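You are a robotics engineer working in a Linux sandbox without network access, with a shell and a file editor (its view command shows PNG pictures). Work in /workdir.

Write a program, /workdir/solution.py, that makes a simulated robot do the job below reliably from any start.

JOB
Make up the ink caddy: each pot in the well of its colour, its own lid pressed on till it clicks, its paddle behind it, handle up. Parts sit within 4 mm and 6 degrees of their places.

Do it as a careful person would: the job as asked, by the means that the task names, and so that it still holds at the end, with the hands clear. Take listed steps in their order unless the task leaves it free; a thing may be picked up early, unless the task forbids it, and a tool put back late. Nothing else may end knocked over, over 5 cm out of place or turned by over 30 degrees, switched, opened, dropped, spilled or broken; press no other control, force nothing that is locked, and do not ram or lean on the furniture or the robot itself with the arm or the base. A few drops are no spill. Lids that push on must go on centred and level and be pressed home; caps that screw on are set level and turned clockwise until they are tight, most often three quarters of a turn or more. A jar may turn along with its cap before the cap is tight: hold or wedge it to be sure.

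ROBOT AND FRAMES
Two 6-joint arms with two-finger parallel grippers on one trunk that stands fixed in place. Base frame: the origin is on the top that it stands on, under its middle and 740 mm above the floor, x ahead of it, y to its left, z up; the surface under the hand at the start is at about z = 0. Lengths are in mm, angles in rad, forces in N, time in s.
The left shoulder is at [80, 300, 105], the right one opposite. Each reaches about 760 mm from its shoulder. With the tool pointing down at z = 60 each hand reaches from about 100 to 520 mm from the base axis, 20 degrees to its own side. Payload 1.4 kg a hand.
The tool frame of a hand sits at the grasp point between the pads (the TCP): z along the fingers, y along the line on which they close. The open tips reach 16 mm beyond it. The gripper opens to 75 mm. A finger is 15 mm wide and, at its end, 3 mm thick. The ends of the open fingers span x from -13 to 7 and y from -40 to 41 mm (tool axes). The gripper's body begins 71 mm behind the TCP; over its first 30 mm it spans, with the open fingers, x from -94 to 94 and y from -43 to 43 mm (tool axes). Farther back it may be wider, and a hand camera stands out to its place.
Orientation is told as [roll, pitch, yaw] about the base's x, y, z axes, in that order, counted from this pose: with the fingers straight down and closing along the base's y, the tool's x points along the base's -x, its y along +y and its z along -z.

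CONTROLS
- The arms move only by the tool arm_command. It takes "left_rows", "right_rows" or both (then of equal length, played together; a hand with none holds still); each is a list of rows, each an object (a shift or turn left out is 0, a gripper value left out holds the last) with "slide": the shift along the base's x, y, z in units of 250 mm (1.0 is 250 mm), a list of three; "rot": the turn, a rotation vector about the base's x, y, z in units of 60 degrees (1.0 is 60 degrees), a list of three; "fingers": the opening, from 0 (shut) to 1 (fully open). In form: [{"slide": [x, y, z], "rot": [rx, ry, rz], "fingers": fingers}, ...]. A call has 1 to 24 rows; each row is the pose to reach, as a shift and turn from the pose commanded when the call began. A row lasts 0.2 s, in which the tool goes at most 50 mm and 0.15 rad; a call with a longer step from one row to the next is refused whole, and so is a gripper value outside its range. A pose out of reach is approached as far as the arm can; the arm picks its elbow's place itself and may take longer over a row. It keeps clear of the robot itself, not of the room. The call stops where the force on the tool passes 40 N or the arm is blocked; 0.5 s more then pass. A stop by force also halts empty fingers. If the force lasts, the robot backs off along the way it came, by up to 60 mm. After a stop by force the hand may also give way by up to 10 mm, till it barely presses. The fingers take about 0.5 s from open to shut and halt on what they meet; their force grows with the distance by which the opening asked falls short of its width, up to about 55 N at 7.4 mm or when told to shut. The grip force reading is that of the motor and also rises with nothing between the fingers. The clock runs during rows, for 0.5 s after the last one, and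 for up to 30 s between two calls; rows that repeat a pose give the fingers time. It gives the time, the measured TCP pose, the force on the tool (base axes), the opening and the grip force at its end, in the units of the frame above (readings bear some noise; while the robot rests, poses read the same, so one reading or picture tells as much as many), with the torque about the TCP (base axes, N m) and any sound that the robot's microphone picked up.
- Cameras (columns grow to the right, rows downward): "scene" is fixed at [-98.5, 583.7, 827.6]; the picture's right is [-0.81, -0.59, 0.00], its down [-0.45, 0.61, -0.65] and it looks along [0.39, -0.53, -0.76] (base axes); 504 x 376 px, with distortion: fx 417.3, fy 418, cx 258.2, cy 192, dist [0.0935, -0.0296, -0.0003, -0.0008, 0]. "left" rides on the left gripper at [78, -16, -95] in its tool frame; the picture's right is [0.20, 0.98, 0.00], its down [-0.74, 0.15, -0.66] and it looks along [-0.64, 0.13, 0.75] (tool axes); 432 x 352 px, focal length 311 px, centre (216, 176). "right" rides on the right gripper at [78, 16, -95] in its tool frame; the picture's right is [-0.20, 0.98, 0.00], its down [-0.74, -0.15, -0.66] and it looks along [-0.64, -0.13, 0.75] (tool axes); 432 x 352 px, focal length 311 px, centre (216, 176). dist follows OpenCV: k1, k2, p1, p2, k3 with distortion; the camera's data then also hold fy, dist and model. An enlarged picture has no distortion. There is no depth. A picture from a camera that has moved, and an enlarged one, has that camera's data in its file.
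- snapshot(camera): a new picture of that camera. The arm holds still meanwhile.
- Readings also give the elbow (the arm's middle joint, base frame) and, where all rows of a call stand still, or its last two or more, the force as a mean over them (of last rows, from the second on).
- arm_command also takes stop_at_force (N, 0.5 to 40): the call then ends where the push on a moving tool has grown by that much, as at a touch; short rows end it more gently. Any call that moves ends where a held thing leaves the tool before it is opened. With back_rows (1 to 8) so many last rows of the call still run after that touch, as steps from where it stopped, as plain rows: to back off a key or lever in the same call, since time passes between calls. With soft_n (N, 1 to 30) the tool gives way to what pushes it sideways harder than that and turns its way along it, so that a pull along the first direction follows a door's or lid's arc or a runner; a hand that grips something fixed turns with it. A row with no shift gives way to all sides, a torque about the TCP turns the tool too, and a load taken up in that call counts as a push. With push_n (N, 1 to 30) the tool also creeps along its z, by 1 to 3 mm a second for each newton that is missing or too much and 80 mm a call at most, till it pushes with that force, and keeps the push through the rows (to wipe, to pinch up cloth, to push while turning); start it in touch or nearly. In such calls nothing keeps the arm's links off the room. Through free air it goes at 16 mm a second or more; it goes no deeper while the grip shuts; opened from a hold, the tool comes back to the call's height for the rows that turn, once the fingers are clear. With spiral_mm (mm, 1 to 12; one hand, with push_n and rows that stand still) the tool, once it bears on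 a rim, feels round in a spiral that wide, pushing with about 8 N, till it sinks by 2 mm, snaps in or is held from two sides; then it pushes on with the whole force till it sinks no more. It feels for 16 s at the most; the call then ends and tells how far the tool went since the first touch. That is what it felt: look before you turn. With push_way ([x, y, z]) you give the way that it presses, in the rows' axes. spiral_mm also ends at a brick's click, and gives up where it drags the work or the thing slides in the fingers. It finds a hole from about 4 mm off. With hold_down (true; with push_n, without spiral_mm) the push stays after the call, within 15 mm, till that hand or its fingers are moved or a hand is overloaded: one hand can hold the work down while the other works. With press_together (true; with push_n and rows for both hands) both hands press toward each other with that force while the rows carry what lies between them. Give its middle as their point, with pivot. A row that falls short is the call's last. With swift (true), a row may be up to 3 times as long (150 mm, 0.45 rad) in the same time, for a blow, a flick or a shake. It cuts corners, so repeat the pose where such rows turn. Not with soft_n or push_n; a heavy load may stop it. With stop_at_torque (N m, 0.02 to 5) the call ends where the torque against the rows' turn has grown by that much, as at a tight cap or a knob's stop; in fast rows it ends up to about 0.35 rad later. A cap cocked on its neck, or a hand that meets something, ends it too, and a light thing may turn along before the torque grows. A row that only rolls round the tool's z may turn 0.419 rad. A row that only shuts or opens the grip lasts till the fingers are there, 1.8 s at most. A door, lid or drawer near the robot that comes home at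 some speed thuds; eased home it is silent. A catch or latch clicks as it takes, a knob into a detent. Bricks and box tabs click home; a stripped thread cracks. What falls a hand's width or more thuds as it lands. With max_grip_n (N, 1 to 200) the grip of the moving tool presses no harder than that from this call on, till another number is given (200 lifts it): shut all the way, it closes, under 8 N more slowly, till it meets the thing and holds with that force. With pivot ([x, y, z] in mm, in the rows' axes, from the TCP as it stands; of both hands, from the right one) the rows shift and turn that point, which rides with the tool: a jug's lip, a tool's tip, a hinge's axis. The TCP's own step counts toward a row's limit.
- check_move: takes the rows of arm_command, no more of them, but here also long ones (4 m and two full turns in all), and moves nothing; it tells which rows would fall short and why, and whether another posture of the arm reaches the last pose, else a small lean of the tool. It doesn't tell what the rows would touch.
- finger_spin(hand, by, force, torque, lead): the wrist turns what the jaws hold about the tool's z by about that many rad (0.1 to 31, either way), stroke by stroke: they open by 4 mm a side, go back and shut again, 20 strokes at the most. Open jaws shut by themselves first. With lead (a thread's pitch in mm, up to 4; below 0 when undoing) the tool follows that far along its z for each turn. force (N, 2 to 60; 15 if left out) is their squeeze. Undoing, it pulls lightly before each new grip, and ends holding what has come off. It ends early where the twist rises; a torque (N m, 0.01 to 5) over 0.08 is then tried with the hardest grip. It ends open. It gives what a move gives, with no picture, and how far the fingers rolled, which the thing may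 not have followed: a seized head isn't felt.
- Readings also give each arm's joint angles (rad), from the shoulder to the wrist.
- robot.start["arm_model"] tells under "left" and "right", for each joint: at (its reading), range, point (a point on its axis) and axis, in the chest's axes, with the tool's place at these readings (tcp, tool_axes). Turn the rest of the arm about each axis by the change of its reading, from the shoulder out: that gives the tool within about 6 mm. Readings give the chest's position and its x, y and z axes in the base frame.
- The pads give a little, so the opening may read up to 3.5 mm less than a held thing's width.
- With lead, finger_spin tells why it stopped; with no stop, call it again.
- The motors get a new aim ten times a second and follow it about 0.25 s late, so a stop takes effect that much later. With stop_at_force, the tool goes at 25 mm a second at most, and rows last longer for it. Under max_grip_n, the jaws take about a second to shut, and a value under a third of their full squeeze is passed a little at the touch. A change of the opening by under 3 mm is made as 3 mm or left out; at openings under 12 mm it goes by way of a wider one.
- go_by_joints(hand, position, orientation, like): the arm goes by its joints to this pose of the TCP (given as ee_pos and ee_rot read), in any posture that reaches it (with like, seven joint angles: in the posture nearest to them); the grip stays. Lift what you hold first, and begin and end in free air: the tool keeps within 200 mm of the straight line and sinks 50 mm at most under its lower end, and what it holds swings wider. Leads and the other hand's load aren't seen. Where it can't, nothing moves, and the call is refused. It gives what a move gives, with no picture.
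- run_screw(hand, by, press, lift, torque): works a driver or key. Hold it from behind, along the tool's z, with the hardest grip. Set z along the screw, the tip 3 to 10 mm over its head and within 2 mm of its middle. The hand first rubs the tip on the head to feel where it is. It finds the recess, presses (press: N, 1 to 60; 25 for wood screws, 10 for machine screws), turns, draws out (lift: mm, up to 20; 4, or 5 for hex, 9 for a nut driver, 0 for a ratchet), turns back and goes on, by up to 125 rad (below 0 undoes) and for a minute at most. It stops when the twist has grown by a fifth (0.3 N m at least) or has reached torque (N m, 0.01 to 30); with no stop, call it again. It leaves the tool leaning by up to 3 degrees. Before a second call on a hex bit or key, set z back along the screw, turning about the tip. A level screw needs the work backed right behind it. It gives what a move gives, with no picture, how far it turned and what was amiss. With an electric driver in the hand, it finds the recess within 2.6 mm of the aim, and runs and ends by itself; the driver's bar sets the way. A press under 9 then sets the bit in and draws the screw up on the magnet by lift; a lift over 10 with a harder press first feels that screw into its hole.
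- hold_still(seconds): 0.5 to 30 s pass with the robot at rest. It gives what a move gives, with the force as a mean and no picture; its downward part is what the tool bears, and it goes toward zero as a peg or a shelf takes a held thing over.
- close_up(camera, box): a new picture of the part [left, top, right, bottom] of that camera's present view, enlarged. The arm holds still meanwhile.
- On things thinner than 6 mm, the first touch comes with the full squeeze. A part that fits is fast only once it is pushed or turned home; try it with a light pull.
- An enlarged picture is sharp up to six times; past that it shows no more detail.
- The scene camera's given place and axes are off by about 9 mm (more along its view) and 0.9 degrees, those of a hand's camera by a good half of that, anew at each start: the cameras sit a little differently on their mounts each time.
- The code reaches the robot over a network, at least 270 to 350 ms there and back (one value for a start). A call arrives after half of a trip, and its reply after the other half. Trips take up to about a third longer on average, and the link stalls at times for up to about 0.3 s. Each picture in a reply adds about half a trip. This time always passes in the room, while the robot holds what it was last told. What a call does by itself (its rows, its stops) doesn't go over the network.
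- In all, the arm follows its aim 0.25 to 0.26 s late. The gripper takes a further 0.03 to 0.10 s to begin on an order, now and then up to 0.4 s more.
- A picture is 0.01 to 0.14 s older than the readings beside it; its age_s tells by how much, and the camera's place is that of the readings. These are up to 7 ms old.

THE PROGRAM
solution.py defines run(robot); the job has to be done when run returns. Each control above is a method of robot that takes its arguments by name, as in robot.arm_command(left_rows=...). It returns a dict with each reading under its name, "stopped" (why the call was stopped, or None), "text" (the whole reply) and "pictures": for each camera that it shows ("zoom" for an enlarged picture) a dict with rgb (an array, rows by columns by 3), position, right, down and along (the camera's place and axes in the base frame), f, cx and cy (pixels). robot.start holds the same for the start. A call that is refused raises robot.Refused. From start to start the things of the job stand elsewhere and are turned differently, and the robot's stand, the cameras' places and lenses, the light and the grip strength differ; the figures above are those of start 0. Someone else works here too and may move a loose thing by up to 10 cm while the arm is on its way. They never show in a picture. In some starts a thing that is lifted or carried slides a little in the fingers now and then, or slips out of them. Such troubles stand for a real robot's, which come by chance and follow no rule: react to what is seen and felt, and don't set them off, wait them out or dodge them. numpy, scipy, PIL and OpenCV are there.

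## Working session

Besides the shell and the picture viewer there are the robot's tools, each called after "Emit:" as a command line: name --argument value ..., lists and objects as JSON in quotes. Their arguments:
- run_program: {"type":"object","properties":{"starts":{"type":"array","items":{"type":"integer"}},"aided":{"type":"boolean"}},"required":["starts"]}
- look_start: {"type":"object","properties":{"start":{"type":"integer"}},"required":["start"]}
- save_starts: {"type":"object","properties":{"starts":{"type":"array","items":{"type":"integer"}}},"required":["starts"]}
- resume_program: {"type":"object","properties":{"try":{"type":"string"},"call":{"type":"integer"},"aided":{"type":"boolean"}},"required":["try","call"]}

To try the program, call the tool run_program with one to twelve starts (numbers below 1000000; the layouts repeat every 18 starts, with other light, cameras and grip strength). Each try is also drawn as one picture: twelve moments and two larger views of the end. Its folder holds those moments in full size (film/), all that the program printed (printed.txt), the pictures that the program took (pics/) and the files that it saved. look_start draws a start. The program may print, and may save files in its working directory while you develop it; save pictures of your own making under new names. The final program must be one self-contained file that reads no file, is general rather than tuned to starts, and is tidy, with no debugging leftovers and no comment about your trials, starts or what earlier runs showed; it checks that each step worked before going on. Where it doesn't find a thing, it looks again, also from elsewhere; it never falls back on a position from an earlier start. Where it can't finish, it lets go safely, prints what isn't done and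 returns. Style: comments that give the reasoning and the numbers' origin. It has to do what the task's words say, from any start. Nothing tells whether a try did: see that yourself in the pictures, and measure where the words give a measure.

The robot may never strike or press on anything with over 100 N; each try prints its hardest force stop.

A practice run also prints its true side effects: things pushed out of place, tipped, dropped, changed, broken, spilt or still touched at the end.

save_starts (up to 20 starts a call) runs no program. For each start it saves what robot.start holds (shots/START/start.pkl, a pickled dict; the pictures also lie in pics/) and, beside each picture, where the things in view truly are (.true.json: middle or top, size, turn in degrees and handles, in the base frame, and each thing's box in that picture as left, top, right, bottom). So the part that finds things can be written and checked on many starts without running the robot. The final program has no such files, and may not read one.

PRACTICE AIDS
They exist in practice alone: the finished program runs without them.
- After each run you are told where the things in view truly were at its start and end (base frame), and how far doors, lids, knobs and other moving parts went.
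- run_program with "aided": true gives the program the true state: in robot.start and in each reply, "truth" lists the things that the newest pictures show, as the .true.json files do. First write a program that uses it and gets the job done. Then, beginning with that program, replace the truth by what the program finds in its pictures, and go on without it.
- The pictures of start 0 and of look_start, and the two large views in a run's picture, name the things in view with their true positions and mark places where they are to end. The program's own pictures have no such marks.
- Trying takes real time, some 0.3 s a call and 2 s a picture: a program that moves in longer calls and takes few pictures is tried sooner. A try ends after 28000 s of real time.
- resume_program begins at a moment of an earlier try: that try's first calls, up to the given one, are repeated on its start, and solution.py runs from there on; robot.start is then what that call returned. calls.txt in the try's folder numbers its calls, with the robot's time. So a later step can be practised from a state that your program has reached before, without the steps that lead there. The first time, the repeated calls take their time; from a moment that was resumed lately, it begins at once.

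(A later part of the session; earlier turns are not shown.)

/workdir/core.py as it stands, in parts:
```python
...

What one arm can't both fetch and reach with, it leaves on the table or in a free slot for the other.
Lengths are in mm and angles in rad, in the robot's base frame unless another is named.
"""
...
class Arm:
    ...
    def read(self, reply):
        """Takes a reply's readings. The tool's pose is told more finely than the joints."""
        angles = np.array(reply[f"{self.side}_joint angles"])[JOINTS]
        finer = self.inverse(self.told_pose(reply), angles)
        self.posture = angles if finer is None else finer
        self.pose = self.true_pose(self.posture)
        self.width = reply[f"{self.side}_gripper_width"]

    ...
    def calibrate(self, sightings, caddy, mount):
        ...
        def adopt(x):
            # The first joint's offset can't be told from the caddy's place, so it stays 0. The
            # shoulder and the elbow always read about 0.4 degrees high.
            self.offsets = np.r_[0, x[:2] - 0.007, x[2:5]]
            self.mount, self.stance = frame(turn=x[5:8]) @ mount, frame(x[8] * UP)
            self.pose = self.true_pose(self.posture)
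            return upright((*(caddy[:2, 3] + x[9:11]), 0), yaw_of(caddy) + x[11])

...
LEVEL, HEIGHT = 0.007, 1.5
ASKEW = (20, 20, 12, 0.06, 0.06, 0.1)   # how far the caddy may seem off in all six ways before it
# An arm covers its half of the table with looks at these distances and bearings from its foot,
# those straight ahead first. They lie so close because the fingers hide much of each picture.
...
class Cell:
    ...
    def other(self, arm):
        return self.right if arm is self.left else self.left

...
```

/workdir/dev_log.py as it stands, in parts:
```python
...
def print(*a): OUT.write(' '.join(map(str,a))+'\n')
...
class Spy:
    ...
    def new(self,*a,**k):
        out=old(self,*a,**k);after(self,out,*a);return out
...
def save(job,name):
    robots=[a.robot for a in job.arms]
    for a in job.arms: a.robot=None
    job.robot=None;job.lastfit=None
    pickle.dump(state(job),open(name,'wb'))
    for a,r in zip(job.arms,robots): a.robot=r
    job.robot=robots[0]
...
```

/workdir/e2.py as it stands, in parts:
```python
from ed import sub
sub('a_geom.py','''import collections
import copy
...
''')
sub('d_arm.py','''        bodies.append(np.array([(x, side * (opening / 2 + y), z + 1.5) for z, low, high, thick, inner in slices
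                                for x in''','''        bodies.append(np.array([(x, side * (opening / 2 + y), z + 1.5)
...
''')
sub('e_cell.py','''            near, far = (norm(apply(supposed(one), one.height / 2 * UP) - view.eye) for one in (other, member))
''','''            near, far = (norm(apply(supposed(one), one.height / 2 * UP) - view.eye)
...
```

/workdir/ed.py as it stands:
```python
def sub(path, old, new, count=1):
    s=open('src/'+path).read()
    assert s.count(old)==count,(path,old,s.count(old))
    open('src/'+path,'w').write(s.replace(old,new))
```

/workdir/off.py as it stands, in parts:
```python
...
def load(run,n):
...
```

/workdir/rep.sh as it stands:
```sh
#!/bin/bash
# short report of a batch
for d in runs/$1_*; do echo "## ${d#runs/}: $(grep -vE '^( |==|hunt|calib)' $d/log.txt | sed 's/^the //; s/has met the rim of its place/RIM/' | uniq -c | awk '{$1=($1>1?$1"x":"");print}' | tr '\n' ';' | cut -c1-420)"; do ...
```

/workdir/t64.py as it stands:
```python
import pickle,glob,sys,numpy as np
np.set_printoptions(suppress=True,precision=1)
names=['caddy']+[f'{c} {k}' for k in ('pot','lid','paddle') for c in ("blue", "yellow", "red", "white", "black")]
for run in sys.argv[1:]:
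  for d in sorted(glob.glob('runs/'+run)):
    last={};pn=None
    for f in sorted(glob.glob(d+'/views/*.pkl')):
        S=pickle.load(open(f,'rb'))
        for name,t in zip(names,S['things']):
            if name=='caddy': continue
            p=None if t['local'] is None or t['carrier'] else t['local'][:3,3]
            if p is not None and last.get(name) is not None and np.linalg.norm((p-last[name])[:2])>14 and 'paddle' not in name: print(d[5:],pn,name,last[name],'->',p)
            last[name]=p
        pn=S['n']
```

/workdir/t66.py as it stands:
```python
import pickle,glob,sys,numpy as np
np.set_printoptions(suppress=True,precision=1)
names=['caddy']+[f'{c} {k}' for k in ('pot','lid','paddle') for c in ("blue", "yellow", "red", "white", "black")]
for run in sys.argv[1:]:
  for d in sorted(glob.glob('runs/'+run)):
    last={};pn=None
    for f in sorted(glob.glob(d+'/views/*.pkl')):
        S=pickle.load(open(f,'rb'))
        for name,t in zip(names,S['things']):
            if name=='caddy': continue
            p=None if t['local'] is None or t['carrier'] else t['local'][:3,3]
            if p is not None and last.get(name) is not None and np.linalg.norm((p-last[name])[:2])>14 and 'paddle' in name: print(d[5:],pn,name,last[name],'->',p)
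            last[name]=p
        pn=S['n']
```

Emit:
run_program --starts '[124,125,126,127,128,129,130,131,136,137,138,139]'

```text
start 124: the program ran to its end; ended at 1378 s after 653 calls; force stops 0; side effects: none; picture: runs/041_start124/film.png
truly, at the start (base frame, mm): ink caddy middle [375.0, -10.0, 25.0], turned -95.0 degrees; blue ink pot middle [430.0, 364.0, 35.0], turned 34.0 degrees; blue ink paddle middle [403.0, -363.0, 59.0], turned -86.0 degrees; yellow ink pot middle [292.0, 404.0, 35.0], turned -91.0 degrees; yellow ink paddle middle [391.0, -226.0, 59.0], turned -86.0 degrees; red ink pot middle [397.0, 453.0, 35.0], turned -10.0 degrees; red ink paddle middle [398.0, -318.0, 59.0], turned -86.0 degrees; white ink pot middle [396.0, 283.0, 35.0], turned -91.0 degrees; white ink paddle middle [407.0, -409.0, 59.0], turned -86.0 degrees; black ink pot middle [279.0, 317.0, 35.0], turned -159.0 degrees; black ink paddle middle [394.0, -271.0, 59.0], turned -87.0 degrees; blue pot lid middle [322.0, -401.0, 16.0], turned -86.0 degrees; yellow pot lid middle [311.0, -246.0, 16.0], turned -86.0 degrees; red pot lid middle [236.0, -270.0, 16.0], turned -56.0 degrees; white pot lid middle [317.0, -324.0, 16.0], turned -86.0 degrees; black pot lid middle [240.0, -370.0, 16.0], turned -86.0 degrees
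truly, at the end (base frame, mm): ink caddy middle [375.0, -10.0, 25.0], turned -95.0 degrees; blue ink pot middle [371.0, 120.0, 40.0], turned -57.0 degrees; blue ink paddle middle [437.0, 113.0, 64.0], turned -95.0 degrees; yellow ink pot middle [365.0, 55.0, 40.0], turned 166.0 degrees; yellow ink paddle middle [429.0, 51.0, 64.0], turned -96.0 degrees; red ink pot middle [361.0, -9.0, 40.0], turned -121.0 degrees; red ink paddle middle [422.0, -13.0, 64.0], turned -95.0 degrees; white ink pot middle [354.0, -71.0, 40.0], turned -160.0 degrees; white ink paddle middle [419.0, -77.0, 64.0], turned -95.0 degrees; black ink pot middle [349.0, -137.0, 40.0], turned 99.0 degrees; black ink paddle middle [411.0, -141.0, 64.0], turned -95.0 degrees; blue pot lid middle [371.0, 120.0, 62.0], turned 50.0 degrees; yellow pot lid middle [365.0, 55.0, 62.0], turned -118.0 degrees; red pot lid middle [361.0, -9.0, 62.0], turned 49.0 degrees; white pot lid middle [354.0, -71.0, 62.0], turned 48.0 degrees; black pot lid middle [349.0, -137.0, 62.0], turned 26.0 degrees

start 125: the program ran to its end; ended at 1425 s after 649 calls; force stops 0; side effects: none; picture: runs/041_start125/film.png
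truly, at the start (base frame, mm): ink caddy middle [384.0, -10.0, 25.0], turned -98.0 degrees; blue ink pot middle [400.0, 325.0, 35.0], turned -85.0 degrees; blue ink paddle middle [402.0, -374.0, 59.0], turned -91.0 degrees; yellow ink pot middle [268.0, 373.0, 35.0], turned 84.0 degrees; yellow ink paddle middle [405.0, -236.0, 59.0], turned -91.0 degrees; red ink pot middle [370.0, 389.0, 35.0], turned -89.0 degrees; red ink paddle middle [402.0, -328.0, 59.0], turned -91.0 degrees; white ink pot middle [373.0, 239.0, 35.0], turned -89.0 degrees; white ink paddle middle [401.0, -420.0, 59.0], turned -91.0 degrees; black ink pot middle [267.0, 266.0, 35.0], turned -89.0 degrees; black ink paddle middle [404.0, -282.0, 59.0], turned -91.0 degrees; blue pot lid middle [320.0, -404.0, 16.0], turned -91.0 degrees; yellow pot lid middle [323.0, -248.0, 16.0], turned -91.0 degrees; red pot lid middle [242.0, -284.0, 16.0], turned -91.0 degrees; white pot lid middle [321.0, -326.0, 16.0], turned -91.0 degrees; black pot lid middle [240.0, -364.0, 16.0], turned -91.0 degrees
truly, at the end (base frame, mm): ink caddy middle [343.0, 6.0, 25.0], turned -98.0 degrees; blue ink pot middle [347.0, 134.0, 40.0], turned 180.0 degrees; blue ink paddle middle [407.0, 127.0, 64.0], turned -98.0 degrees; yellow ink pot middle [337.0, 73.0, 40.0], turned -27.0 degrees; yellow ink paddle middle [400.0, 64.0, 64.0], turned -98.0 degrees; red ink pot middle [328.0, 7.0, 40.0], turned 166.0 degrees; red ink paddle middle [389.0, 0.0, 64.0], turned -98.0 degrees; white ink pot middle [319.0, -56.0, 40.0], turned -163.0 degrees; white ink paddle middle [381.0, -64.0, 64.0], turned -97.0 degrees; black ink pot middle [309.0, -119.0, 40.0], turned -170.0 degrees; black ink paddle middle [371.0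, -126.0, 64.0], turned -98.0 degrees; blue pot lid middle [347.0, 134.0, 62.0], turned 47.0 degrees; yellow pot lid middle [337.0, 73.0, 62.0], turned -128.0 degrees; red pot lid middle [328.0, 7.0, 62.0], turned 4.0 degrees; white pot lid middle [319.0, -56.0, 62.0], turned 57.0 degrees; black pot lid middle [309.0, -119.0, 62.0], turned 24.0 degrees

start 126: the program ran to its end; ended at 1325 s after 622 calls; force stops 0; side effects: none; picture: runs/041_start126/film.png
truly, at the start (base frame, mm): ink caddy middle [354.0, -8.0, 25.0], turned -99.0 degrees; blue ink pot middle [398.0, 354.0, 35.0], turned -106.0 degrees; blue ink paddle middle [415.0, -365.0, 59.0], turned -90.0 degrees; yellow ink pot middle [295.0, 430.0, 35.0], turned -106.0 degrees; yellow ink paddle middle [416.0, -227.0, 59.0], turned -90.0 degrees; red ink pot middle [404.0, 430.0, 35.0], turned -106.0 degrees; red ink paddle middle [411.0, -319.0, 59.0], turned -90.0 degrees; white ink pot middle [363.0, 286.0, 35.0], turned -106.0 degrees; white ink paddle middle [414.0, -411.0, 59.0], turned -90.0 degrees; black ink pot middle [270.0, 344.0, 35.0], turned -106.0 degrees; black ink paddle middle [412.0, -273.0, 59.0], turned -90.0 degrees; blue pot lid middle [331.0, -397.0, 16.0], turned -90.0 degrees; yellow pot lid middle [331.0, -241.0, 16.0], turned -90.0 degrees; red pot lid middle [239.0, -286.0, 16.0], turned -63.0 degrees; white pot lid middle [331.0, -319.0, 16.0], turned -90.0 degrees; black pot lid middle [251.0, -359.0, 16.0], turned -90.0 degrees
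truly, at the end (base frame, mm): ink caddy middle [354.0, -8.0, 25.0], turned -99.0 degrees; blue ink pot middle [360.0, 120.0, 40.0], turned 154.0 degrees; blue ink paddle middle [424.0, 109.0, 64.0], turned -99.0 degrees; yellow ink pot middle [350.0, 59.0, 40.0], turned 135.0 degrees; yellow ink paddle middle [414.0, 48.0, 64.0], turned -99.0 degrees; red ink pot middle [339.0, -5.0, 40.0], turned 145.0 degrees; red ink paddle middle [400.0, -14.0, 64.0], turned -99.0 degrees; white ink pot middle [329.0, -69.0, 40.0], turned 171.0 degrees; white ink paddle middle [394.0, -79.0, 64.0], turned -99.0 degrees; black ink pot middle [318.0, -132.0, 40.0], turned 151.0 degrees; black ink paddle middle [379.0, -141.0, 64.0], turned -99.0 degrees; blue pot lid middle [360.0, 120.0, 62.0], turned 47.0 degrees; yellow pot lid middle [350.0, 59.0, 62.0], turned -109.0 degrees; red pot lid middle [339.0, -5.0, 62.0], turned 40.0 degrees; white pot lid middle [329.0, -69.0, 62.0], turned 46.0 degrees; black pot lid middle [318.0, -132.0, 62.0], turned 3.0 degrees

start 127: the program ran to its end; ended at 1365 s after 644 calls; force stops 0; side effects: none; picture: runs/041_start127/film.png
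truly, at the start (base frame, mm): ink caddy middle [308.0, -19.0, 25.0], turned -90.0 degrees; blue ink pot middle [383.0, 342.0, 35.0], turned -73.0 degrees; blue ink paddle middle [412.0, -366.0, 59.0], turned -90.0 degrees; yellow ink pot middle [234.0, 358.0, 35.0], turned 33.0 degrees; yellow ink paddle middle [412.0, -228.0, 59.0], turned -90.0 degrees; red ink pot middle [336.0, 408.0, 35.0], turned -46.0 degrees; red ink paddle middle [412.0, -321.0, 59.0], turned -90.0 degrees; white ink pot middle [391.0, 266.0, 35.0], turned -73.0 degrees; white ink paddle middle [415.0, -412.0, 59.0], turned -90.0 degrees; black ink pot middle [281.0, 264.0, 35.0], turned -73.0 degrees; black ink paddle middle [412.0, -273.0, 59.0], turned -90.0 degrees; blue pot lid middle [331.0, -398.0, 16.0], turned -90.0 degrees; yellow pot lid middle [331.0, -242.0, 16.0], turned -90.0 degrees; red pot lid middle [251.0, -280.0, 16.0], turned -90.0 degrees; white pot lid middle [331.0, -320.0, 16.0], turned -90.0 degrees; black pot lid middle [242.0, -379.0, 16.0], turned -23.0 degrees
truly, at the end (base frame, mm): ink caddy middle [308.0, -19.0, 25.0], turned -90.0 degrees; blue ink pot middle [293.0, 110.0, 40.0], turned -159.0 degrees; blue ink paddle middle [355.0, 109.0, 64.0], turned -90.0 degrees; yellow ink pot middle [293.0, 46.0, 40.0], turned -31.0 degrees; yellow ink paddle middle [355.0, 46.0, 64.0], turned -90.0 degrees; red ink pot middle [293.0, -19.0, 40.0], turned -149.0 degrees; red ink paddle middle [355.0, -18.0, 64.0], turned -89.0 degrees; white ink pot middle [293.0, -84.0, 40.0], turned 73.0 degrees; white ink paddle middle [359.0, -83.0, 64.0], turned -90.0 degrees; black ink pot middle [293.0, -146.0, 40.0], turned -170.0 degrees; black ink paddle middle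 [355.0, -146.0, 64.0], turned -89.0 degrees; blue pot lid middle [293.0, 110.0, 62.0], turned 34.0 degrees; yellow pot lid middle [293.0, 46.0, 62.0], turned -114.0 degrees; red pot lid middle [293.0, -19.0, 62.0], turned 7.0 degrees; white pot lid middle [293.0, -84.0, 62.0], turned 50.0 degrees; black pot lid middle [293.0, -146.0, 62.0], turned 109.0 degrees

start 128: the program ran to its end; ended at 1281 s after 600 calls; force stops 0; side effects: none; picture: runs/041_start128/film.png
truly, at the start (base frame, mm): ink caddy middle [309.0, -51.0, 25.0], turned -99.0 degrees; blue ink pot middle [366.0, 298.0, 35.0], turned -89.0 degrees; blue ink paddle middle [361.0, -416.0, 59.0], turned -90.0 degrees; yellow ink pot middle [245.0, 342.0, 35.0], turned -89.0 degrees; yellow ink paddle middle [361.0, -278.0, 59.0], turned -90.0 degrees; red ink pot middle [358.0, 385.0, 35.0], turned 88.0 degrees; red ink paddle middle [361.0, -370.0, 59.0], turned -90.0 degrees; white ink pot middle [352.0, 223.0, 35.0], turned -89.0 degrees; white ink paddle middle [361.0, -462.0, 59.0], turned -90.0 degrees; black ink paddle middle [361.0, -324.0, 59.0], turned -90.0 degrees; blue pot lid middle [280.0, -448.0, 16.0], turned -90.0 degrees; yellow pot lid middle [280.0, -292.0, 16.0], turned -90.0 degrees; red pot lid middle [200.0, -330.0, 16.0], turned -90.0 degrees; white pot lid middle [280.0, -370.0, 16.0], turned -90.0 degrees; black pot lid middle [200.0, -410.0, 16.0], turned -90.0 degrees; pot board middle [291.0, 297.0, 5.0], turned -89.0 degrees
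truly, at the end (base frame, mm): ink caddy middle [309.0, -51.0, 25.0], turned -99.0 degrees; blue ink pot middle [313.0, 77.0, 40.0], turned -170.0 degrees; blue ink paddle middle [375.0, 67.0, 64.0], turned -99.0 degrees; yellow ink pot middle [304.0, 14.0, 40.0], turned -153.0 degrees; yellow ink paddle middle [367.0, 5.0, 64.0], turned -99.0 degrees; red ink pot middle [293.0, -50.0, 40.0], turned -16.0 degrees; red ink paddle middle [355.0, -58.0, 64.0], turned -99.0 degrees; white ink pot middle [285.0, -111.0, 40.0], turned -157.0 degrees; white ink paddle middle [345.0, -121.0, 64.0], turned -99.0 degrees; black ink pot middle [274.0, -174.0, 40.0], turned -139.0 degrees; black ink paddle middle [334.0, -186.0, 64.0], turned -99.0 degrees; blue pot lid middle [313.0, 77.0, 62.0], turned 38.0 degrees; yellow pot lid middle [304.0, 14.0, 62.0], turned -121.0 degrees; red pot lid middle [293.0, -50.0, 62.0], turned 47.0 degrees; white pot lid middle [285.0, -111.0, 62.0], turned 55.0 degrees; black pot lid middle [274.0, -174.0, 62.0], turned 56.0 degrees

start 129: the program ran to its end; ended at 1322 s after 644 calls; force stops 0; side effects: none; picture: runs/041_start129/film.png
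truly, at the start (base frame, mm): ink caddy middle [369.0, 6.0, 25.0], turned -92.0 degrees; blue ink pot middle [405.0, 357.0, 35.0], turned -90.0 degrees; blue ink paddle middle [392.0, -366.0, 59.0], turned -95.0 degrees; yellow ink pot middle [285.0, 403.0, 35.0], turned -90.0 degrees; yellow ink paddle middle [405.0, -229.0, 59.0], turned -95.0 degrees; red ink pot middle [391.0, 432.0, 35.0], turned -90.0 degrees; red ink paddle middle [395.0, -321.0, 59.0], turned -95.0 degrees; white ink pot middle [389.0, 282.0, 35.0], turned -90.0 degrees; white ink paddle middle [388.0, -412.0, 59.0], turned -95.0 degrees; black ink pot middle [285.0, 313.0, 35.0], turned -90.0 degrees; black ink paddle middle [402.0, -274.0, 59.0], turned -94.0 degrees; blue pot lid middle [308.0, -391.0, 16.0], turned -95.0 degrees; yellow pot lid middle [323.0, -235.0, 16.0], turned -95.0 degrees; red pot lid middle [239.0, -266.0, 16.0], turned -95.0 degrees; white pot lid middle [315.0, -313.0, 16.0], turned -95.0 degrees; black pot lid middle [232.0, -345.0, 16.0], turned -95.0 degrees
truly, at the end (base frame, mm): ink caddy middle [369.0, 6.0, 25.0], turned -92.0 degrees; blue ink pot middle [359.0, 136.0, 40.0], turned -178.0 degrees; blue ink paddle middle [424.0, 132.0, 64.0], turned -94.0 degrees; yellow ink pot middle [358.0, 70.0, 40.0], turned 167.0 degrees; yellow ink paddle middle [422.0, 68.0, 64.0], turned -93.0 degrees; red ink pot middle [353.0, 7.0, 40.0], turned 162.0 degrees; red ink paddle middle [417.0, 4.0, 64.0], turned -92.0 degrees; white ink pot middle [351.0, -57.0, 40.0], turned -169.0 degrees; white ink paddle middle [416.0, -60.0, 64.0], turned -92.0 degrees; black ink pot middle [351.0, -122.0, 40.0], turned 169.0 degrees; black ink paddle middle [415.0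, -123.0, 64.0], turned -92.0 degrees; blue pot lid middle [359.0, 136.0, 62.0], turned 64.0 degrees; yellow pot lid middle [358.0, 70.0, 62.0], turned -117.0 degrees; red pot lid middle [353.0, 7.0, 62.0], turned 1.0 degrees; white pot lid middle [351.0, -57.0, 62.0], turned -103.0 degrees; black pot lid middle [351.0, -122.0, 62.0], turned 12.0 degrees

start 130: the program ran to its end; ended at 1413 s after 670 calls; force stops 0; side effects: none; picture: runs/041_start130/film.png
truly, at the start (base frame, mm): ink caddy middle [372.0, -2.0, 25.0], turned 85.0 degrees; blue ink pot middle [379.0, 324.0, 35.0], turned -114.0 degrees; blue ink paddle middle [396.0, -379.0, 59.0], turned -94.0 degrees; yellow ink pot middle [287.0, 413.0, 35.0], turned -114.0 degrees; yellow ink paddle middle [405.0, -241.0, 59.0], turned -94.0 degrees; red ink pot middle [395.0, 398.0, 35.0], turned -114.0 degrees; red ink paddle middle [398.0, -333.0, 59.0], turned -94.0 degrees; white ink pot middle [334.0, 261.0, 35.0], turned -114.0 degrees; white ink paddle middle [393.0, -424.0, 59.0], turned -94.0 degrees; black ink pot middle [251.0, 331.0, 35.0], turned -114.0 degrees; black ink paddle middle [402.0, -287.0, 59.0], turned -94.0 degrees; blue pot lid middle [313.0, -405.0, 16.0], turned -94.0 degrees; yellow pot lid middle [323.0, -250.0, 16.0], turned -94.0 degrees; red pot lid middle [238.0, -294.0, 16.0], turned -97.0 degrees; white pot lid middle [318.0, -327.0, 16.0], turned -94.0 degrees; black pot lid middle [232.0, -374.0, 16.0], turned 134.0 degrees
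truly, at the end (base frame, mm): ink caddy middle [372.0, -2.0, 25.0], turned 85.0 degrees; blue ink pot middle [375.0, -130.0, 40.0], turned 144.0 degrees; blue ink paddle middle [309.0, -124.0, 64.0], turned -95.0 degrees; yellow ink pot middle [382.0, -67.0, 40.0], turned 130.0 degrees; yellow ink paddle middle [319.0, -62.0, 64.0], turned -95.0 degrees; red ink pot middle [388.0, -4.0, 40.0], turned 159.0 degrees; red ink paddle middle [321.0, 4.0, 64.0], turned -95.0 degrees; white ink pot middle [394.0, 60.0, 40.0], turned 168.0 degrees; white ink paddle middle [328.0, 66.0, 64.0], turned -95.0 degrees; black ink pot middle [398.0, 126.0, 40.0], turned 174.0 degrees; black ink paddle middle [334.0, 130.0, 64.0], turned -95.0 degrees; blue pot lid middle [375.0, -130.0, 62.0], turned 49.0 degrees; yellow pot lid middle [382.0, -67.0, 62.0], turned -107.0 degrees; red pot lid middle [388.0, -4.0, 62.0], turned 16.0 degrees; white pot lid middle [394.0, 60.0, 62.0], turned 65.0 degrees; black pot lid middle [398.0, 126.0, 62.0], turned -86.0 degrees

start 131: the program ran to its end; ended at 1326 s after 642 calls; force stops 0; side effects: none; picture: runs/041_start131/film.png
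truly, at the start (base frame, mm): ink caddy middle [349.0, 4.0, 25.0], turned -87.0 degrees; blue ink pot middle [395.0, 319.0, 35.0], turned -93.0 degrees; blue ink paddle middle [402.0, -378.0, 59.0], turned -92.0 degrees; yellow ink pot middle [278.0, 371.0, 35.0], turned -93.0 degrees; yellow ink paddle middle [408.0, -240.0, 59.0], turned -92.0 degrees; red ink pot middle [384.0, 395.0, 35.0], turned -93.0 degrees; red ink paddle middle [404.0, -332.0, 59.0], turned -92.0 degrees; white ink pot middle [360.0, 225.0, 35.0], turned 160.0 degrees; white ink paddle middle [401.0, -424.0, 59.0], turned -92.0 degrees; black ink pot middle [289.0, 278.0, 35.0], turned 172.0 degrees; black ink paddle middle [406.0, -286.0, 59.0], turned -92.0 degrees; blue pot lid middle [320.0, -406.0, 16.0], turned -92.0 degrees; yellow pot lid middle [326.0, -250.0, 16.0], turned -92.0 degrees; red pot lid middle [245.0, -285.0, 16.0], turned -92.0 degrees; white pot lid middle [323.0, -328.0, 16.0], turned -92.0 degrees; black pot lid middle [241.0, -365.0, 16.0], turned -92.0 degrees
truly, at the end (base frame, mm): ink caddy middle [349.0, 4.0, 25.0], turned -87.0 degrees; blue ink pot middle [327.0, 130.0, 40.0], turned -169.0 degrees; blue ink paddle middle [388.0, 134.0, 64.0], turned -87.0 degrees; yellow ink pot middle [331.0, 66.0, 40.0], turned 178.0 degrees; yellow ink paddle middle [392.0, 70.0, 64.0], turned -87.0 degrees; red ink pot middle [335.0, 2.0, 40.0], turned 172.0 degrees; red ink paddle middle [396.0, 8.0, 64.0], turned -87.0 degrees; white ink pot middle [338.0, -60.0, 40.0], turned 101.0 degrees; white ink paddle middle [400.0, -57.0, 64.0], turned -87.0 degrees; black ink pot middle [341.0, -126.0, 40.0], turned 82.0 degrees; black ink paddle middle [403.0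, -120.0, 64.0], turned -87.0 degrees; blue pot lid middle [327.0, 130.0, 62.0], turned 66.0 degrees; yellow pot lid middle [331.0, 66.0, 62.0], turned -98.0 degrees; red pot lid middle [335.0, 2.0, 62.0], turned -67.0 degrees; white pot lid middle [338.0, -60.0, 62.0], turned 57.0 degrees; black pot lid middle [341.0, -126.0, 62.0], turned 43.0 degrees

start 136: the program ran to its end; ended at 1362 s after 635 calls; force stops 0; side effects: none; picture: runs/041_start136/film.png
truly, at the start (base frame, mm): ink caddy middle [344.0, -41.0, 25.0], turned -97.0 degrees; blue ink pot middle [409.0, 295.0, 35.0], turned -99.0 degrees; blue ink paddle middle [396.0, -420.0, 59.0], turned -82.0 degrees; yellow ink pot middle [298.0, 359.0, 35.0], turned -99.0 degrees; yellow ink paddle middle [376.0, -283.0, 59.0], turned -82.0 degrees; red ink pot middle [392.0, 377.0, 35.0], turned -81.0 degrees; red ink paddle middle [389.0, -374.0, 59.0], turned -82.0 degrees; white ink pot middle [382.0, 224.0, 35.0], turned -99.0 degrees; white ink paddle middle [402.0, -465.0, 59.0], turned -82.0 degrees; black ink pot middle [283.0, 270.0, 35.0], turned -99.0 degrees; black ink paddle middle [383.0, -329.0, 59.0], turned -82.0 degrees; blue pot lid middle [333.0, -469.0, 16.0], turned -117.0 degrees; red pot lid middle [228.0, -347.0, 16.0], turned 27.0 degrees; white pot lid middle [309.0, -386.0, 16.0], turned -82.0 degrees; black pot lid middle [235.0, -437.0, 16.0], turned -82.0 degrees; pot board middle [335.0, 307.0, 5.0], turned -99.0 degrees
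truly, at the end (base frame, mm): ink caddy middle [344.0, -41.0, 25.0], turned -97.0 degrees; blue ink pot middle [345.0, 89.0, 40.0], turned 176.0 degrees; blue ink paddle middle [407.0, 80.0, 64.0], turned -98.0 degrees; yellow ink pot middle [336.0, 24.0, 40.0], turned 164.0 degrees; yellow ink paddle middle [402.0, 15.0, 64.0], turned -97.0 degrees; red ink pot middle [327.0, -40.0, 40.0], turned -173.0 degrees; red ink paddle middle [391.0, -47.0, 64.0], turned -97.0 degrees; white ink pot middle [319.0, -104.0, 40.0], turned -177.0 degrees; white ink paddle middle [383.0, -110.0, 64.0], turned -97.0 degrees; black ink pot middle [312.0, -167.0, 40.0], turned 168.0 degrees; black ink paddle middle [374.0, -174.0, 64.0], turned -97.0 degrees; blue pot lid middle [345.0, 89.0, 62.0], turned 27.0 degrees; yellow pot lid middle [336.0, 24.0, 62.0], turned -60.0 degrees; red pot lid middle [327.0, -40.0, 62.0], turned 56.0 degrees; white pot lid middle [319.0, -104.0, 62.0], turned 53.0 degrees; black pot lid middle [312.0, -167.0, 62.0], turned 14.0 degrees

start 137: the program ran to its end; ended at 1471 s after 695 calls; force stops 0; side effects: none; picture: runs/041_start137/film.png
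truly, at the start (base frame, mm): ink caddy middle [335.0, 105.0, 25.0], turned -88.0 degrees; blue ink pot middle [404.0, 454.0, 35.0], turned -81.0 degrees; blue ink paddle middle [394.0, -289.0, 59.0], turned -91.0 degrees; yellow ink pot middle [279.0, 479.0, 35.0], turned -81.0 degrees; yellow ink paddle middle [395.0, -151.0, 59.0], turned -91.0 degrees; red ink pot middle [389.0, 522.0, 35.0], turned -7.0 degrees; red ink paddle middle [394.0, -243.0, 59.0], turned -91.0 degrees; white ink pot middle [402.0, 378.0, 35.0], turned -81.0 degrees; white ink paddle middle [393.0, -335.0, 59.0], turned -91.0 degrees; black ink pot middle [293.0, 390.0, 35.0], turned -81.0 degrees; black ink paddle middle [395.0, -197.0, 59.0], turned -91.0 degrees; blue pot lid middle [312.0, -320.0, 16.0], turned -91.0 degrees; yellow pot lid middle [314.0, -164.0, 16.0], turned -91.0 degrees; red pot lid middle [233.0, -201.0, 16.0], turned -91.0 degrees; white pot lid middle [313.0, -242.0, 16.0], turned -91.0 degrees; black pot lid middle [232.0, -281.0, 16.0], turned -91.0 degrees
truly, at the end (base frame, mm): ink caddy middle [335.0, 105.0, 25.0], turned -88.0 degrees; blue ink pot middle [316.0, 232.0, 40.0], turned -58.0 degrees; blue ink paddle middle [381.0, 235.0, 64.0], turned -88.0 degrees; yellow ink pot middle [318.0, 169.0, 40.0], turned 167.0 degrees; yellow ink paddle middle [381.0, 171.0, 64.0], turned -88.0 degrees; red ink pot middle [319.0, 105.0, 40.0], turned -125.0 degrees; red ink paddle middle [382.0, 105.0, 64.0], turned -88.0 degrees; white ink pot middle [323.0, 39.0, 40.0], turned -167.0 degrees; white ink paddle middle [386.0, 42.0, 64.0], turned -88.0 degrees; black ink pot middle [324.0, -23.0, 40.0], turned -150.0 degrees; black ink paddle middle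 [385.0, -21.0, 64.0], turned -88.0 degrees; blue pot lid middle [316.0, 232.0, 62.0], turned 66.0 degrees; yellow pot lid middle [318.0, 169.0, 62.0], turned -94.0 degrees; red pot lid middle [319.0, 105.0, 62.0], turned -7.0 degrees; white pot lid middle [323.0, 39.0, 62.0], turned -122.0 degrees; black pot lid middle [324.0, -23.0, 62.0], turned 19.0 degrees

start 138: the program ran to its end; ended at 1385 s after 669 calls; force stops 0; side effects: none; picture: runs/041_start138/film.png
truly, at the start (base frame, mm): ink caddy middle [321.0, -7.0, 25.0], turned -95.0 degrees; blue ink pot middle [396.0, 349.0, 35.0], turned -101.0 degrees; blue ink paddle middle [392.0, -398.0, 59.0], turned -96.0 degrees; yellow ink pot middle [287.0, 417.0, 35.0], turned -101.0 degrees; yellow ink paddle middle [405.0, -261.0, 59.0], turned -96.0 degrees; red ink pot middle [396.0, 426.0, 35.0], turned -101.0 degrees; red ink paddle middle [396.0, -352.0, 59.0], turned -96.0 degrees; white ink pot middle [367.0, 279.0, 35.0], turned -101.0 degrees; white ink paddle middle [387.0, -444.0, 59.0], turned -96.0 degrees; black ink pot middle [251.0, 327.0, 35.0], turned 13.0 degrees; black ink paddle middle [400.0, -307.0, 59.0], turned -96.0 degrees; blue pot lid middle [308.0, -422.0, 16.0], turned -96.0 degrees; yellow pot lid middle [324.0, -253.0, 16.0], turned -28.0 degrees; red pot lid middle [239.0, -297.0, 16.0], turned -96.0 degrees; white pot lid middle [315.0, -345.0, 16.0], turned -96.0 degrees; black pot lid middle [232.0, -377.0, 16.0], turned -96.0 degrees
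truly, at the end (base frame, mm): ink caddy middle [321.0, -7.0, 25.0], turned -95.0 degrees; blue ink pot middle [316.0, 123.0, 40.0], turned 174.0 degrees; blue ink paddle middle [380.0, 116.0, 64.0], turned -95.0 degrees; yellow ink pot middle [312.0, 57.0, 40.0], turned 109.0 degrees; red ink pot middle [307.0, -5.0, 40.0], turned 154.0 degrees; white ink paddle middle [364.0, -74.0, 64.0], turned -95.0 degrees; black ink pot middle [297.0, -134.0, 40.0], turned -71.0 degrees; black ink paddle middle [359.0, -138.0, 64.0], turned -94.0 degrees; blue pot lid middle [316.0, 123.0, 62.0], turned 65.0 degrees; yellow pot lid middle [312.0, 57.0, 62.0], turned -22.0 degrees; red pot lid middle [307.0, -5.0, 62.0], turned -76.0 degrees; black pot lid middle [297.0, -134.0, 62.0], turned 24.0 degrees; lid board middle [310.0, -344.0, 19.0], turned -95.0 degrees; pot board middle [323.0, 364.0, 5.0], turned -101.0 degrees; folded teal t-shirt middle [155.0, -729.0, 52.0], turned -90.0 degrees; folded teal t-shirt middle [162.0, -723.0, 31.0], turned -89.0 degrees

start 139: the program ran to its end; ended at 1541 s after 741 calls; force stops 0; side effects: none; picture: runs/041_start139/film.png
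truly, at the start (base frame, mm): ink caddy middle [387.0, 11.0, 25.0], turned -96.0 degrees; blue ink pot middle [411.0, 370.0, 35.0], turned -94.0 degrees; blue ink paddle middle [392.0, -397.0, 59.0], turned -90.0 degrees; yellow ink pot middle [295.0, 423.0, 35.0], turned -94.0 degrees; yellow ink paddle middle [391.0, -259.0, 59.0], turned -90.0 degrees; red ink pot middle [402.0, 446.0, 35.0], turned -94.0 degrees; red ink paddle middle [391.0, -351.0, 59.0], turned -90.0 degrees; white ink pot middle [391.0, 296.0, 35.0], turned -94.0 degrees; white ink paddle middle [395.0, -443.0, 59.0], turned -90.0 degrees; black ink pot middle [288.0, 334.0, 35.0], turned -94.0 degrees; black ink paddle middle [391.0, -306.0, 59.0], turned -90.0 degrees; blue pot lid middle [310.0, -429.0, 16.0], turned -90.0 degrees; yellow pot lid middle [310.0, -273.0, 16.0], turned -90.0 degrees; red pot lid middle [230.0, -311.0, 16.0], turned -90.0 degrees; white pot lid middle [310.0, -351.0, 16.0], turned -90.0 degrees; black pot lid middle [230.0, -391.0, 16.0], turned -90.0 degrees
truly, at the end (base frame, mm): ink caddy middle [387.0, 11.0, 25.0], turned -96.0 degrees; blue ink pot middle [384.0, 141.0, 40.0], turned 168.0 degrees; blue ink paddle middle [446.0, 133.0, 64.0], turned -96.0 degrees; yellow ink pot middle [378.0, 77.0, 40.0], turned 151.0 degrees; yellow ink paddle middle [444.0, 70.0, 64.0], turned -96.0 degrees; red ink pot middle [372.0, 13.0, 40.0], turned 158.0 degrees; red ink paddle middle [434.0, 7.0, 64.0], turned -96.0 degrees; white ink pot middle [365.0, -51.0, 40.0], turned -174.0 degrees; white ink paddle middle [429.0, -58.0, 64.0], turned -95.0 degrees; black ink pot middle [360.0, -116.0, 40.0], turned 163.0 degrees; black ink paddle middle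 [422.0, -121.0, 64.0], turned -95.0 degrees; blue pot lid middle [384.0, 141.0, 62.0], turned 46.0 degrees; yellow pot lid middle [378.0, 77.0, 62.0], turned -95.0 degrees; red pot lid middle [372.0, 13.0, 62.0], turned 21.0 degrees; white pot lid middle [365.0, -51.0, 62.0], turned 52.0 degrees; black pot lid middle [360.0, -116.0, 62.0], turned 43.0 degrees
```

```bash
cd /workdir && ./rep.sh 041; python3 t64.py '041_*' | cut -c1-110; python3 t66.py '041_*' | cut -c1-110; grep -E '^==|grip|insert' runs/041_start138/log.txt | grep -E '^==|insert' | cut -c1-100 | sed -n '1,40p' | grep -E -A1 'white|paddle' | head -30; grep 'hunt' runs/041_start138/log.txt | tail -1 | cut -c1-500
```

```text
## 041_start124:  black paddle RIM; caddy is made up; END 653;
## 041_start125:  caddy is made up; END 649;
## 041_start126:  caddy is made up; END 622;
## 041_start127:  white pot has slipped out of the left hand; red paddle RIM; caddy is made up; END 644;
## 041_start128:  caddy is made up; END 600;
## 041_start129:  caddy is made up; END 644;
## 041_start130:  caddy is made up; END 670;
## 041_start131:  caddy is made up; END 642;
## 041_start136:  caddy is made up; END 635;
## 041_start137:  blue lid isn't seen where it was; caddy is made up; END 695;
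## 041_start138:  yellow pot isn't seen where it was; caddy is made up; END 669;
## 041_start139:  caddy is made up; END 741;
041_start127 114 white pot [388.1 260.2   8.8] -> [337.8 110.7   9. ]
041_start127 165 white pot [160.  90.   0.] -> [167.8 107.9  -0.4]
041_start137 242 blue lid [209.8  -3.4   1.1] -> [191.1  75.2   1.3]
041_start138 182 yellow pot [277.3 414.3  11.6] -> [377.1 398.6  11. ]
== white pot #112 left 10 direct [286.9 -73.5  13. ]
  insert #137 True [-0.2 -0.2  0.1] aim [ 0.1  0.6 -3.9] F [ 0.8 -1.2  2.7]
--
== white lid #371 right 10 direct [288.7 -74.4  55.4]
  insert #403 True [-0.  -0.6  0.8] aim [  0.4   0.7 -13.7] F [ 0.9  2.  12.6]
--
== blue paddle #435 right 26 RELAY [364.   47.   12.6]
  insert #481 True [ 1.2 -0.1 -0.3] aim [-1.  -0.3 -1.7] F [4.3 5.5 1.8]
== blue paddle #486 left 10 direct [369.7 111.3  14.4]
  insert #513 True [ 0.5 -0.2 -0.3] aim [-0.4  0.1 -3.3] F [ 1.3 -1.5  5.9]
== yellow paddle #518 right 26 direct [362.7  48.3  14. ]
  insert #550 True [ 0.6 -0.  -0.2] aim [-0.7  0.1 -1.1] F [4.4 5.6 2.1]
== red paddle #555 right 18 direct [357.3 -16.1  14.1]
  insert #589 True [ 1.2  0.3 -0.7] aim [-1.3 -0.4 -3.7] F [3.9 3.5 3.5]
== white paddle #594 right 10 direct [351.5 -79.3  13.8]
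  insert #622 True [ 1.3  0.8 -2.4] aim [-1.4 -0.8 -1.3] F [-1.2 -0.5  0.2]
== black paddle #629 right 10 direct [ 345.4 -141.9   13.9]
  insert #657 True [2.1 0.7 1.5] aim [-1.5 -0.2 -2.7] F [-0.4 -0.2  1.6]
hunt # 668 missing [] ['blue lid [305.6 117.7  54.6] 55', 'yellow lid [300.3  52.1  55.1] 55', 'red lid [295.3  -9.4  53.9] 55', 'white lid [289.4 -74.9  55. ] 55', 'black lid [ 283.3 -138.7   54.3] 55', 'blue paddle [370. 111.  12.] 14', 'yellow paddle [363.9  46.7  12.3] 14', 'red paddle [357.6 -17.6  13. ] 14', 'white paddle [351.3 -79.4  14.2] 14', 'black paddle [ 343.9 -142.6   13.4] 14']
```

```bash
cd /workdir && ls runs/041_start138/film | tr '\n' ' '; ls runs/041_start138/views | tail -3; python3 - <<'E'
from PIL import Image
import pickle,glob,numpy as np
f=Image.open('/workdir/runs/041_start138/film.png');print(f.size)
w,h=f.size;top=f.crop((0,int(h*0.55),w,h));top=top.resize((1100,int(top.size[1]*1100/w)))
v=[Image.fromarray(pickle.load(open(p,'rb'))['pic']['rgb'].astype('uint8')) for p in sorted(glob.glob('/workdir/runs/041_start138/views/*.pkl'))[-2:]]
o=Image.new('RGB',(1100,top.size[1]+352));o.paste(top,(0,0))
for i,x in enumerate(v): o.paste(x,(440*i,top.size[1]))
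o.save('/workdir/pics/m.png')
E
```

```text
00_0s.png 01_55s.png 02_92s.png 03_148s.png 04_234s.png 05_322s.png 06_497s.png 07_650s.png 08_804s.png 09_994s.png 10_1167s.png 11_1385s.png 664.pkl
666.pkl
668.pkl
(1280, 1000)
```

View /workdir/pics/m.png

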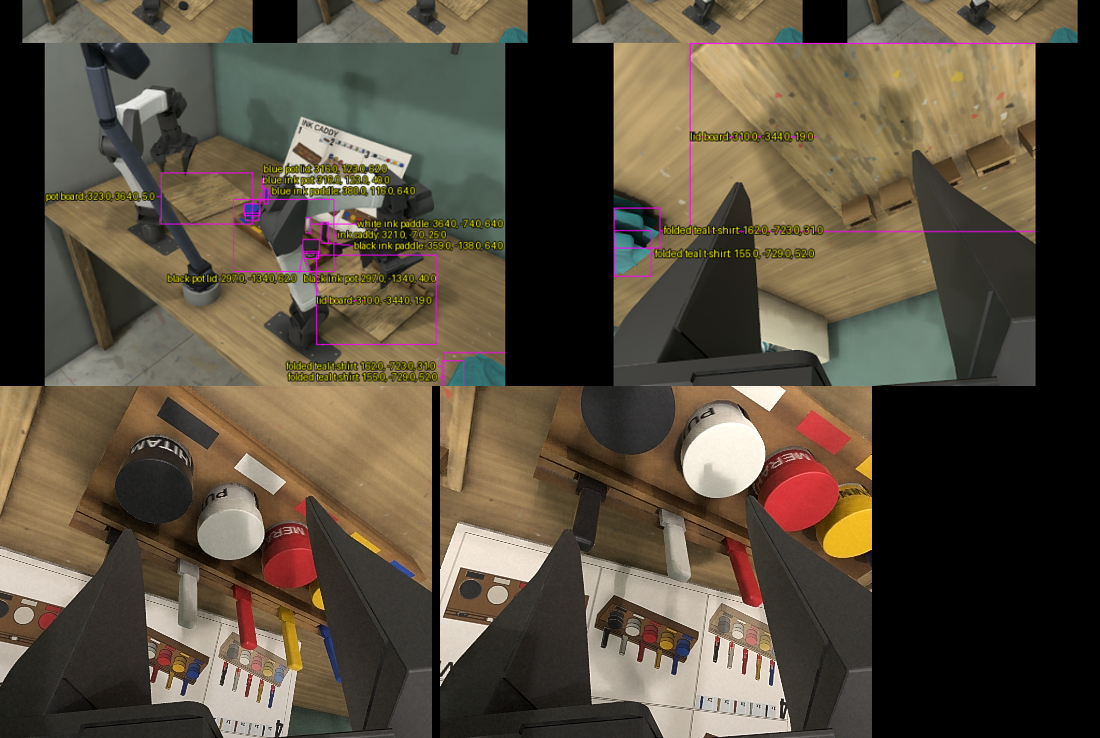

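```bash
cd /workdir && python3 - <<'E'
from ed import sub
sub('d_arm.py','''stays 0. The
            # shoulder and the elbow always read about 0.4 degrees high.''','''stays 0. The
            # shoulder and the elbow of these arms read about 0.4 degrees high.''')
sub('a_geom.py','''What one arm can't both fetch and reach with, it leaves on the table or in a free slot for the other.
''','''Where one arm can't go the whole way, it leaves the part on the table or in a free slot for the other.
''')
sub('e_cell.py','''ASKEW = (20, 20, 12, 0.06, 0.06, 0.1)   # how far the caddy may seem off in all six ways before it
''','''ASKEW = (20, 20, 12, 0.06, 0.06, 0.1)   # how far off the caddy may seem before calibration
''')
E
python3 build.py && grep -nE '(#|""").*\b([Ss]tarts?|trial|tries|[Rr]uns?|debug|TODO|truth|earlier|always)\b' solution.py | cut -c1-160; grep -nE 'open\(|pickle|import ' solution.py | cut -c1-80; python3 -c "import ast;ast.parse(open('solution.py').read());print('ok')"; cmp core.py solution.py && cp solution.py final_042.py; grep -n 'print(' solution.py | cut -c1-120
```

```text
1796 lines
110:    """Poses on the straight way after start up to goal, `step` mm or step / 300 rad apart."""
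118:COLOURS = ("blue", "yellow", "red", "white", "black")   # as the caddy's labels run
186:    """The outline of a convex turned body whose profile, (radius, height), runs upward."""
385:    """Its x runs along the wells from blue to black, its y from the labels to the slotted rail."""
1301:        # Each arm's readings are shifted by up to 20 mm, and the truth is taken to lie midway. A
16:import collections
17:import copy
18:import itertools
20:import cv2
21:import numpy as np
22:from scipy.ndimage import gaussian_filter1d, maximum_filter
23:from scipy.optimize import least_squares
24:from scipy.spatial.transform import Rotation
ok
1632:            print(f"the {thing} has met the rim of its place")
1674:            print(failure)
1743:            print(f"the {thing} isn't found")
1796:    print(f"not done: {undone}" if undone else "the caddy is made up")
```

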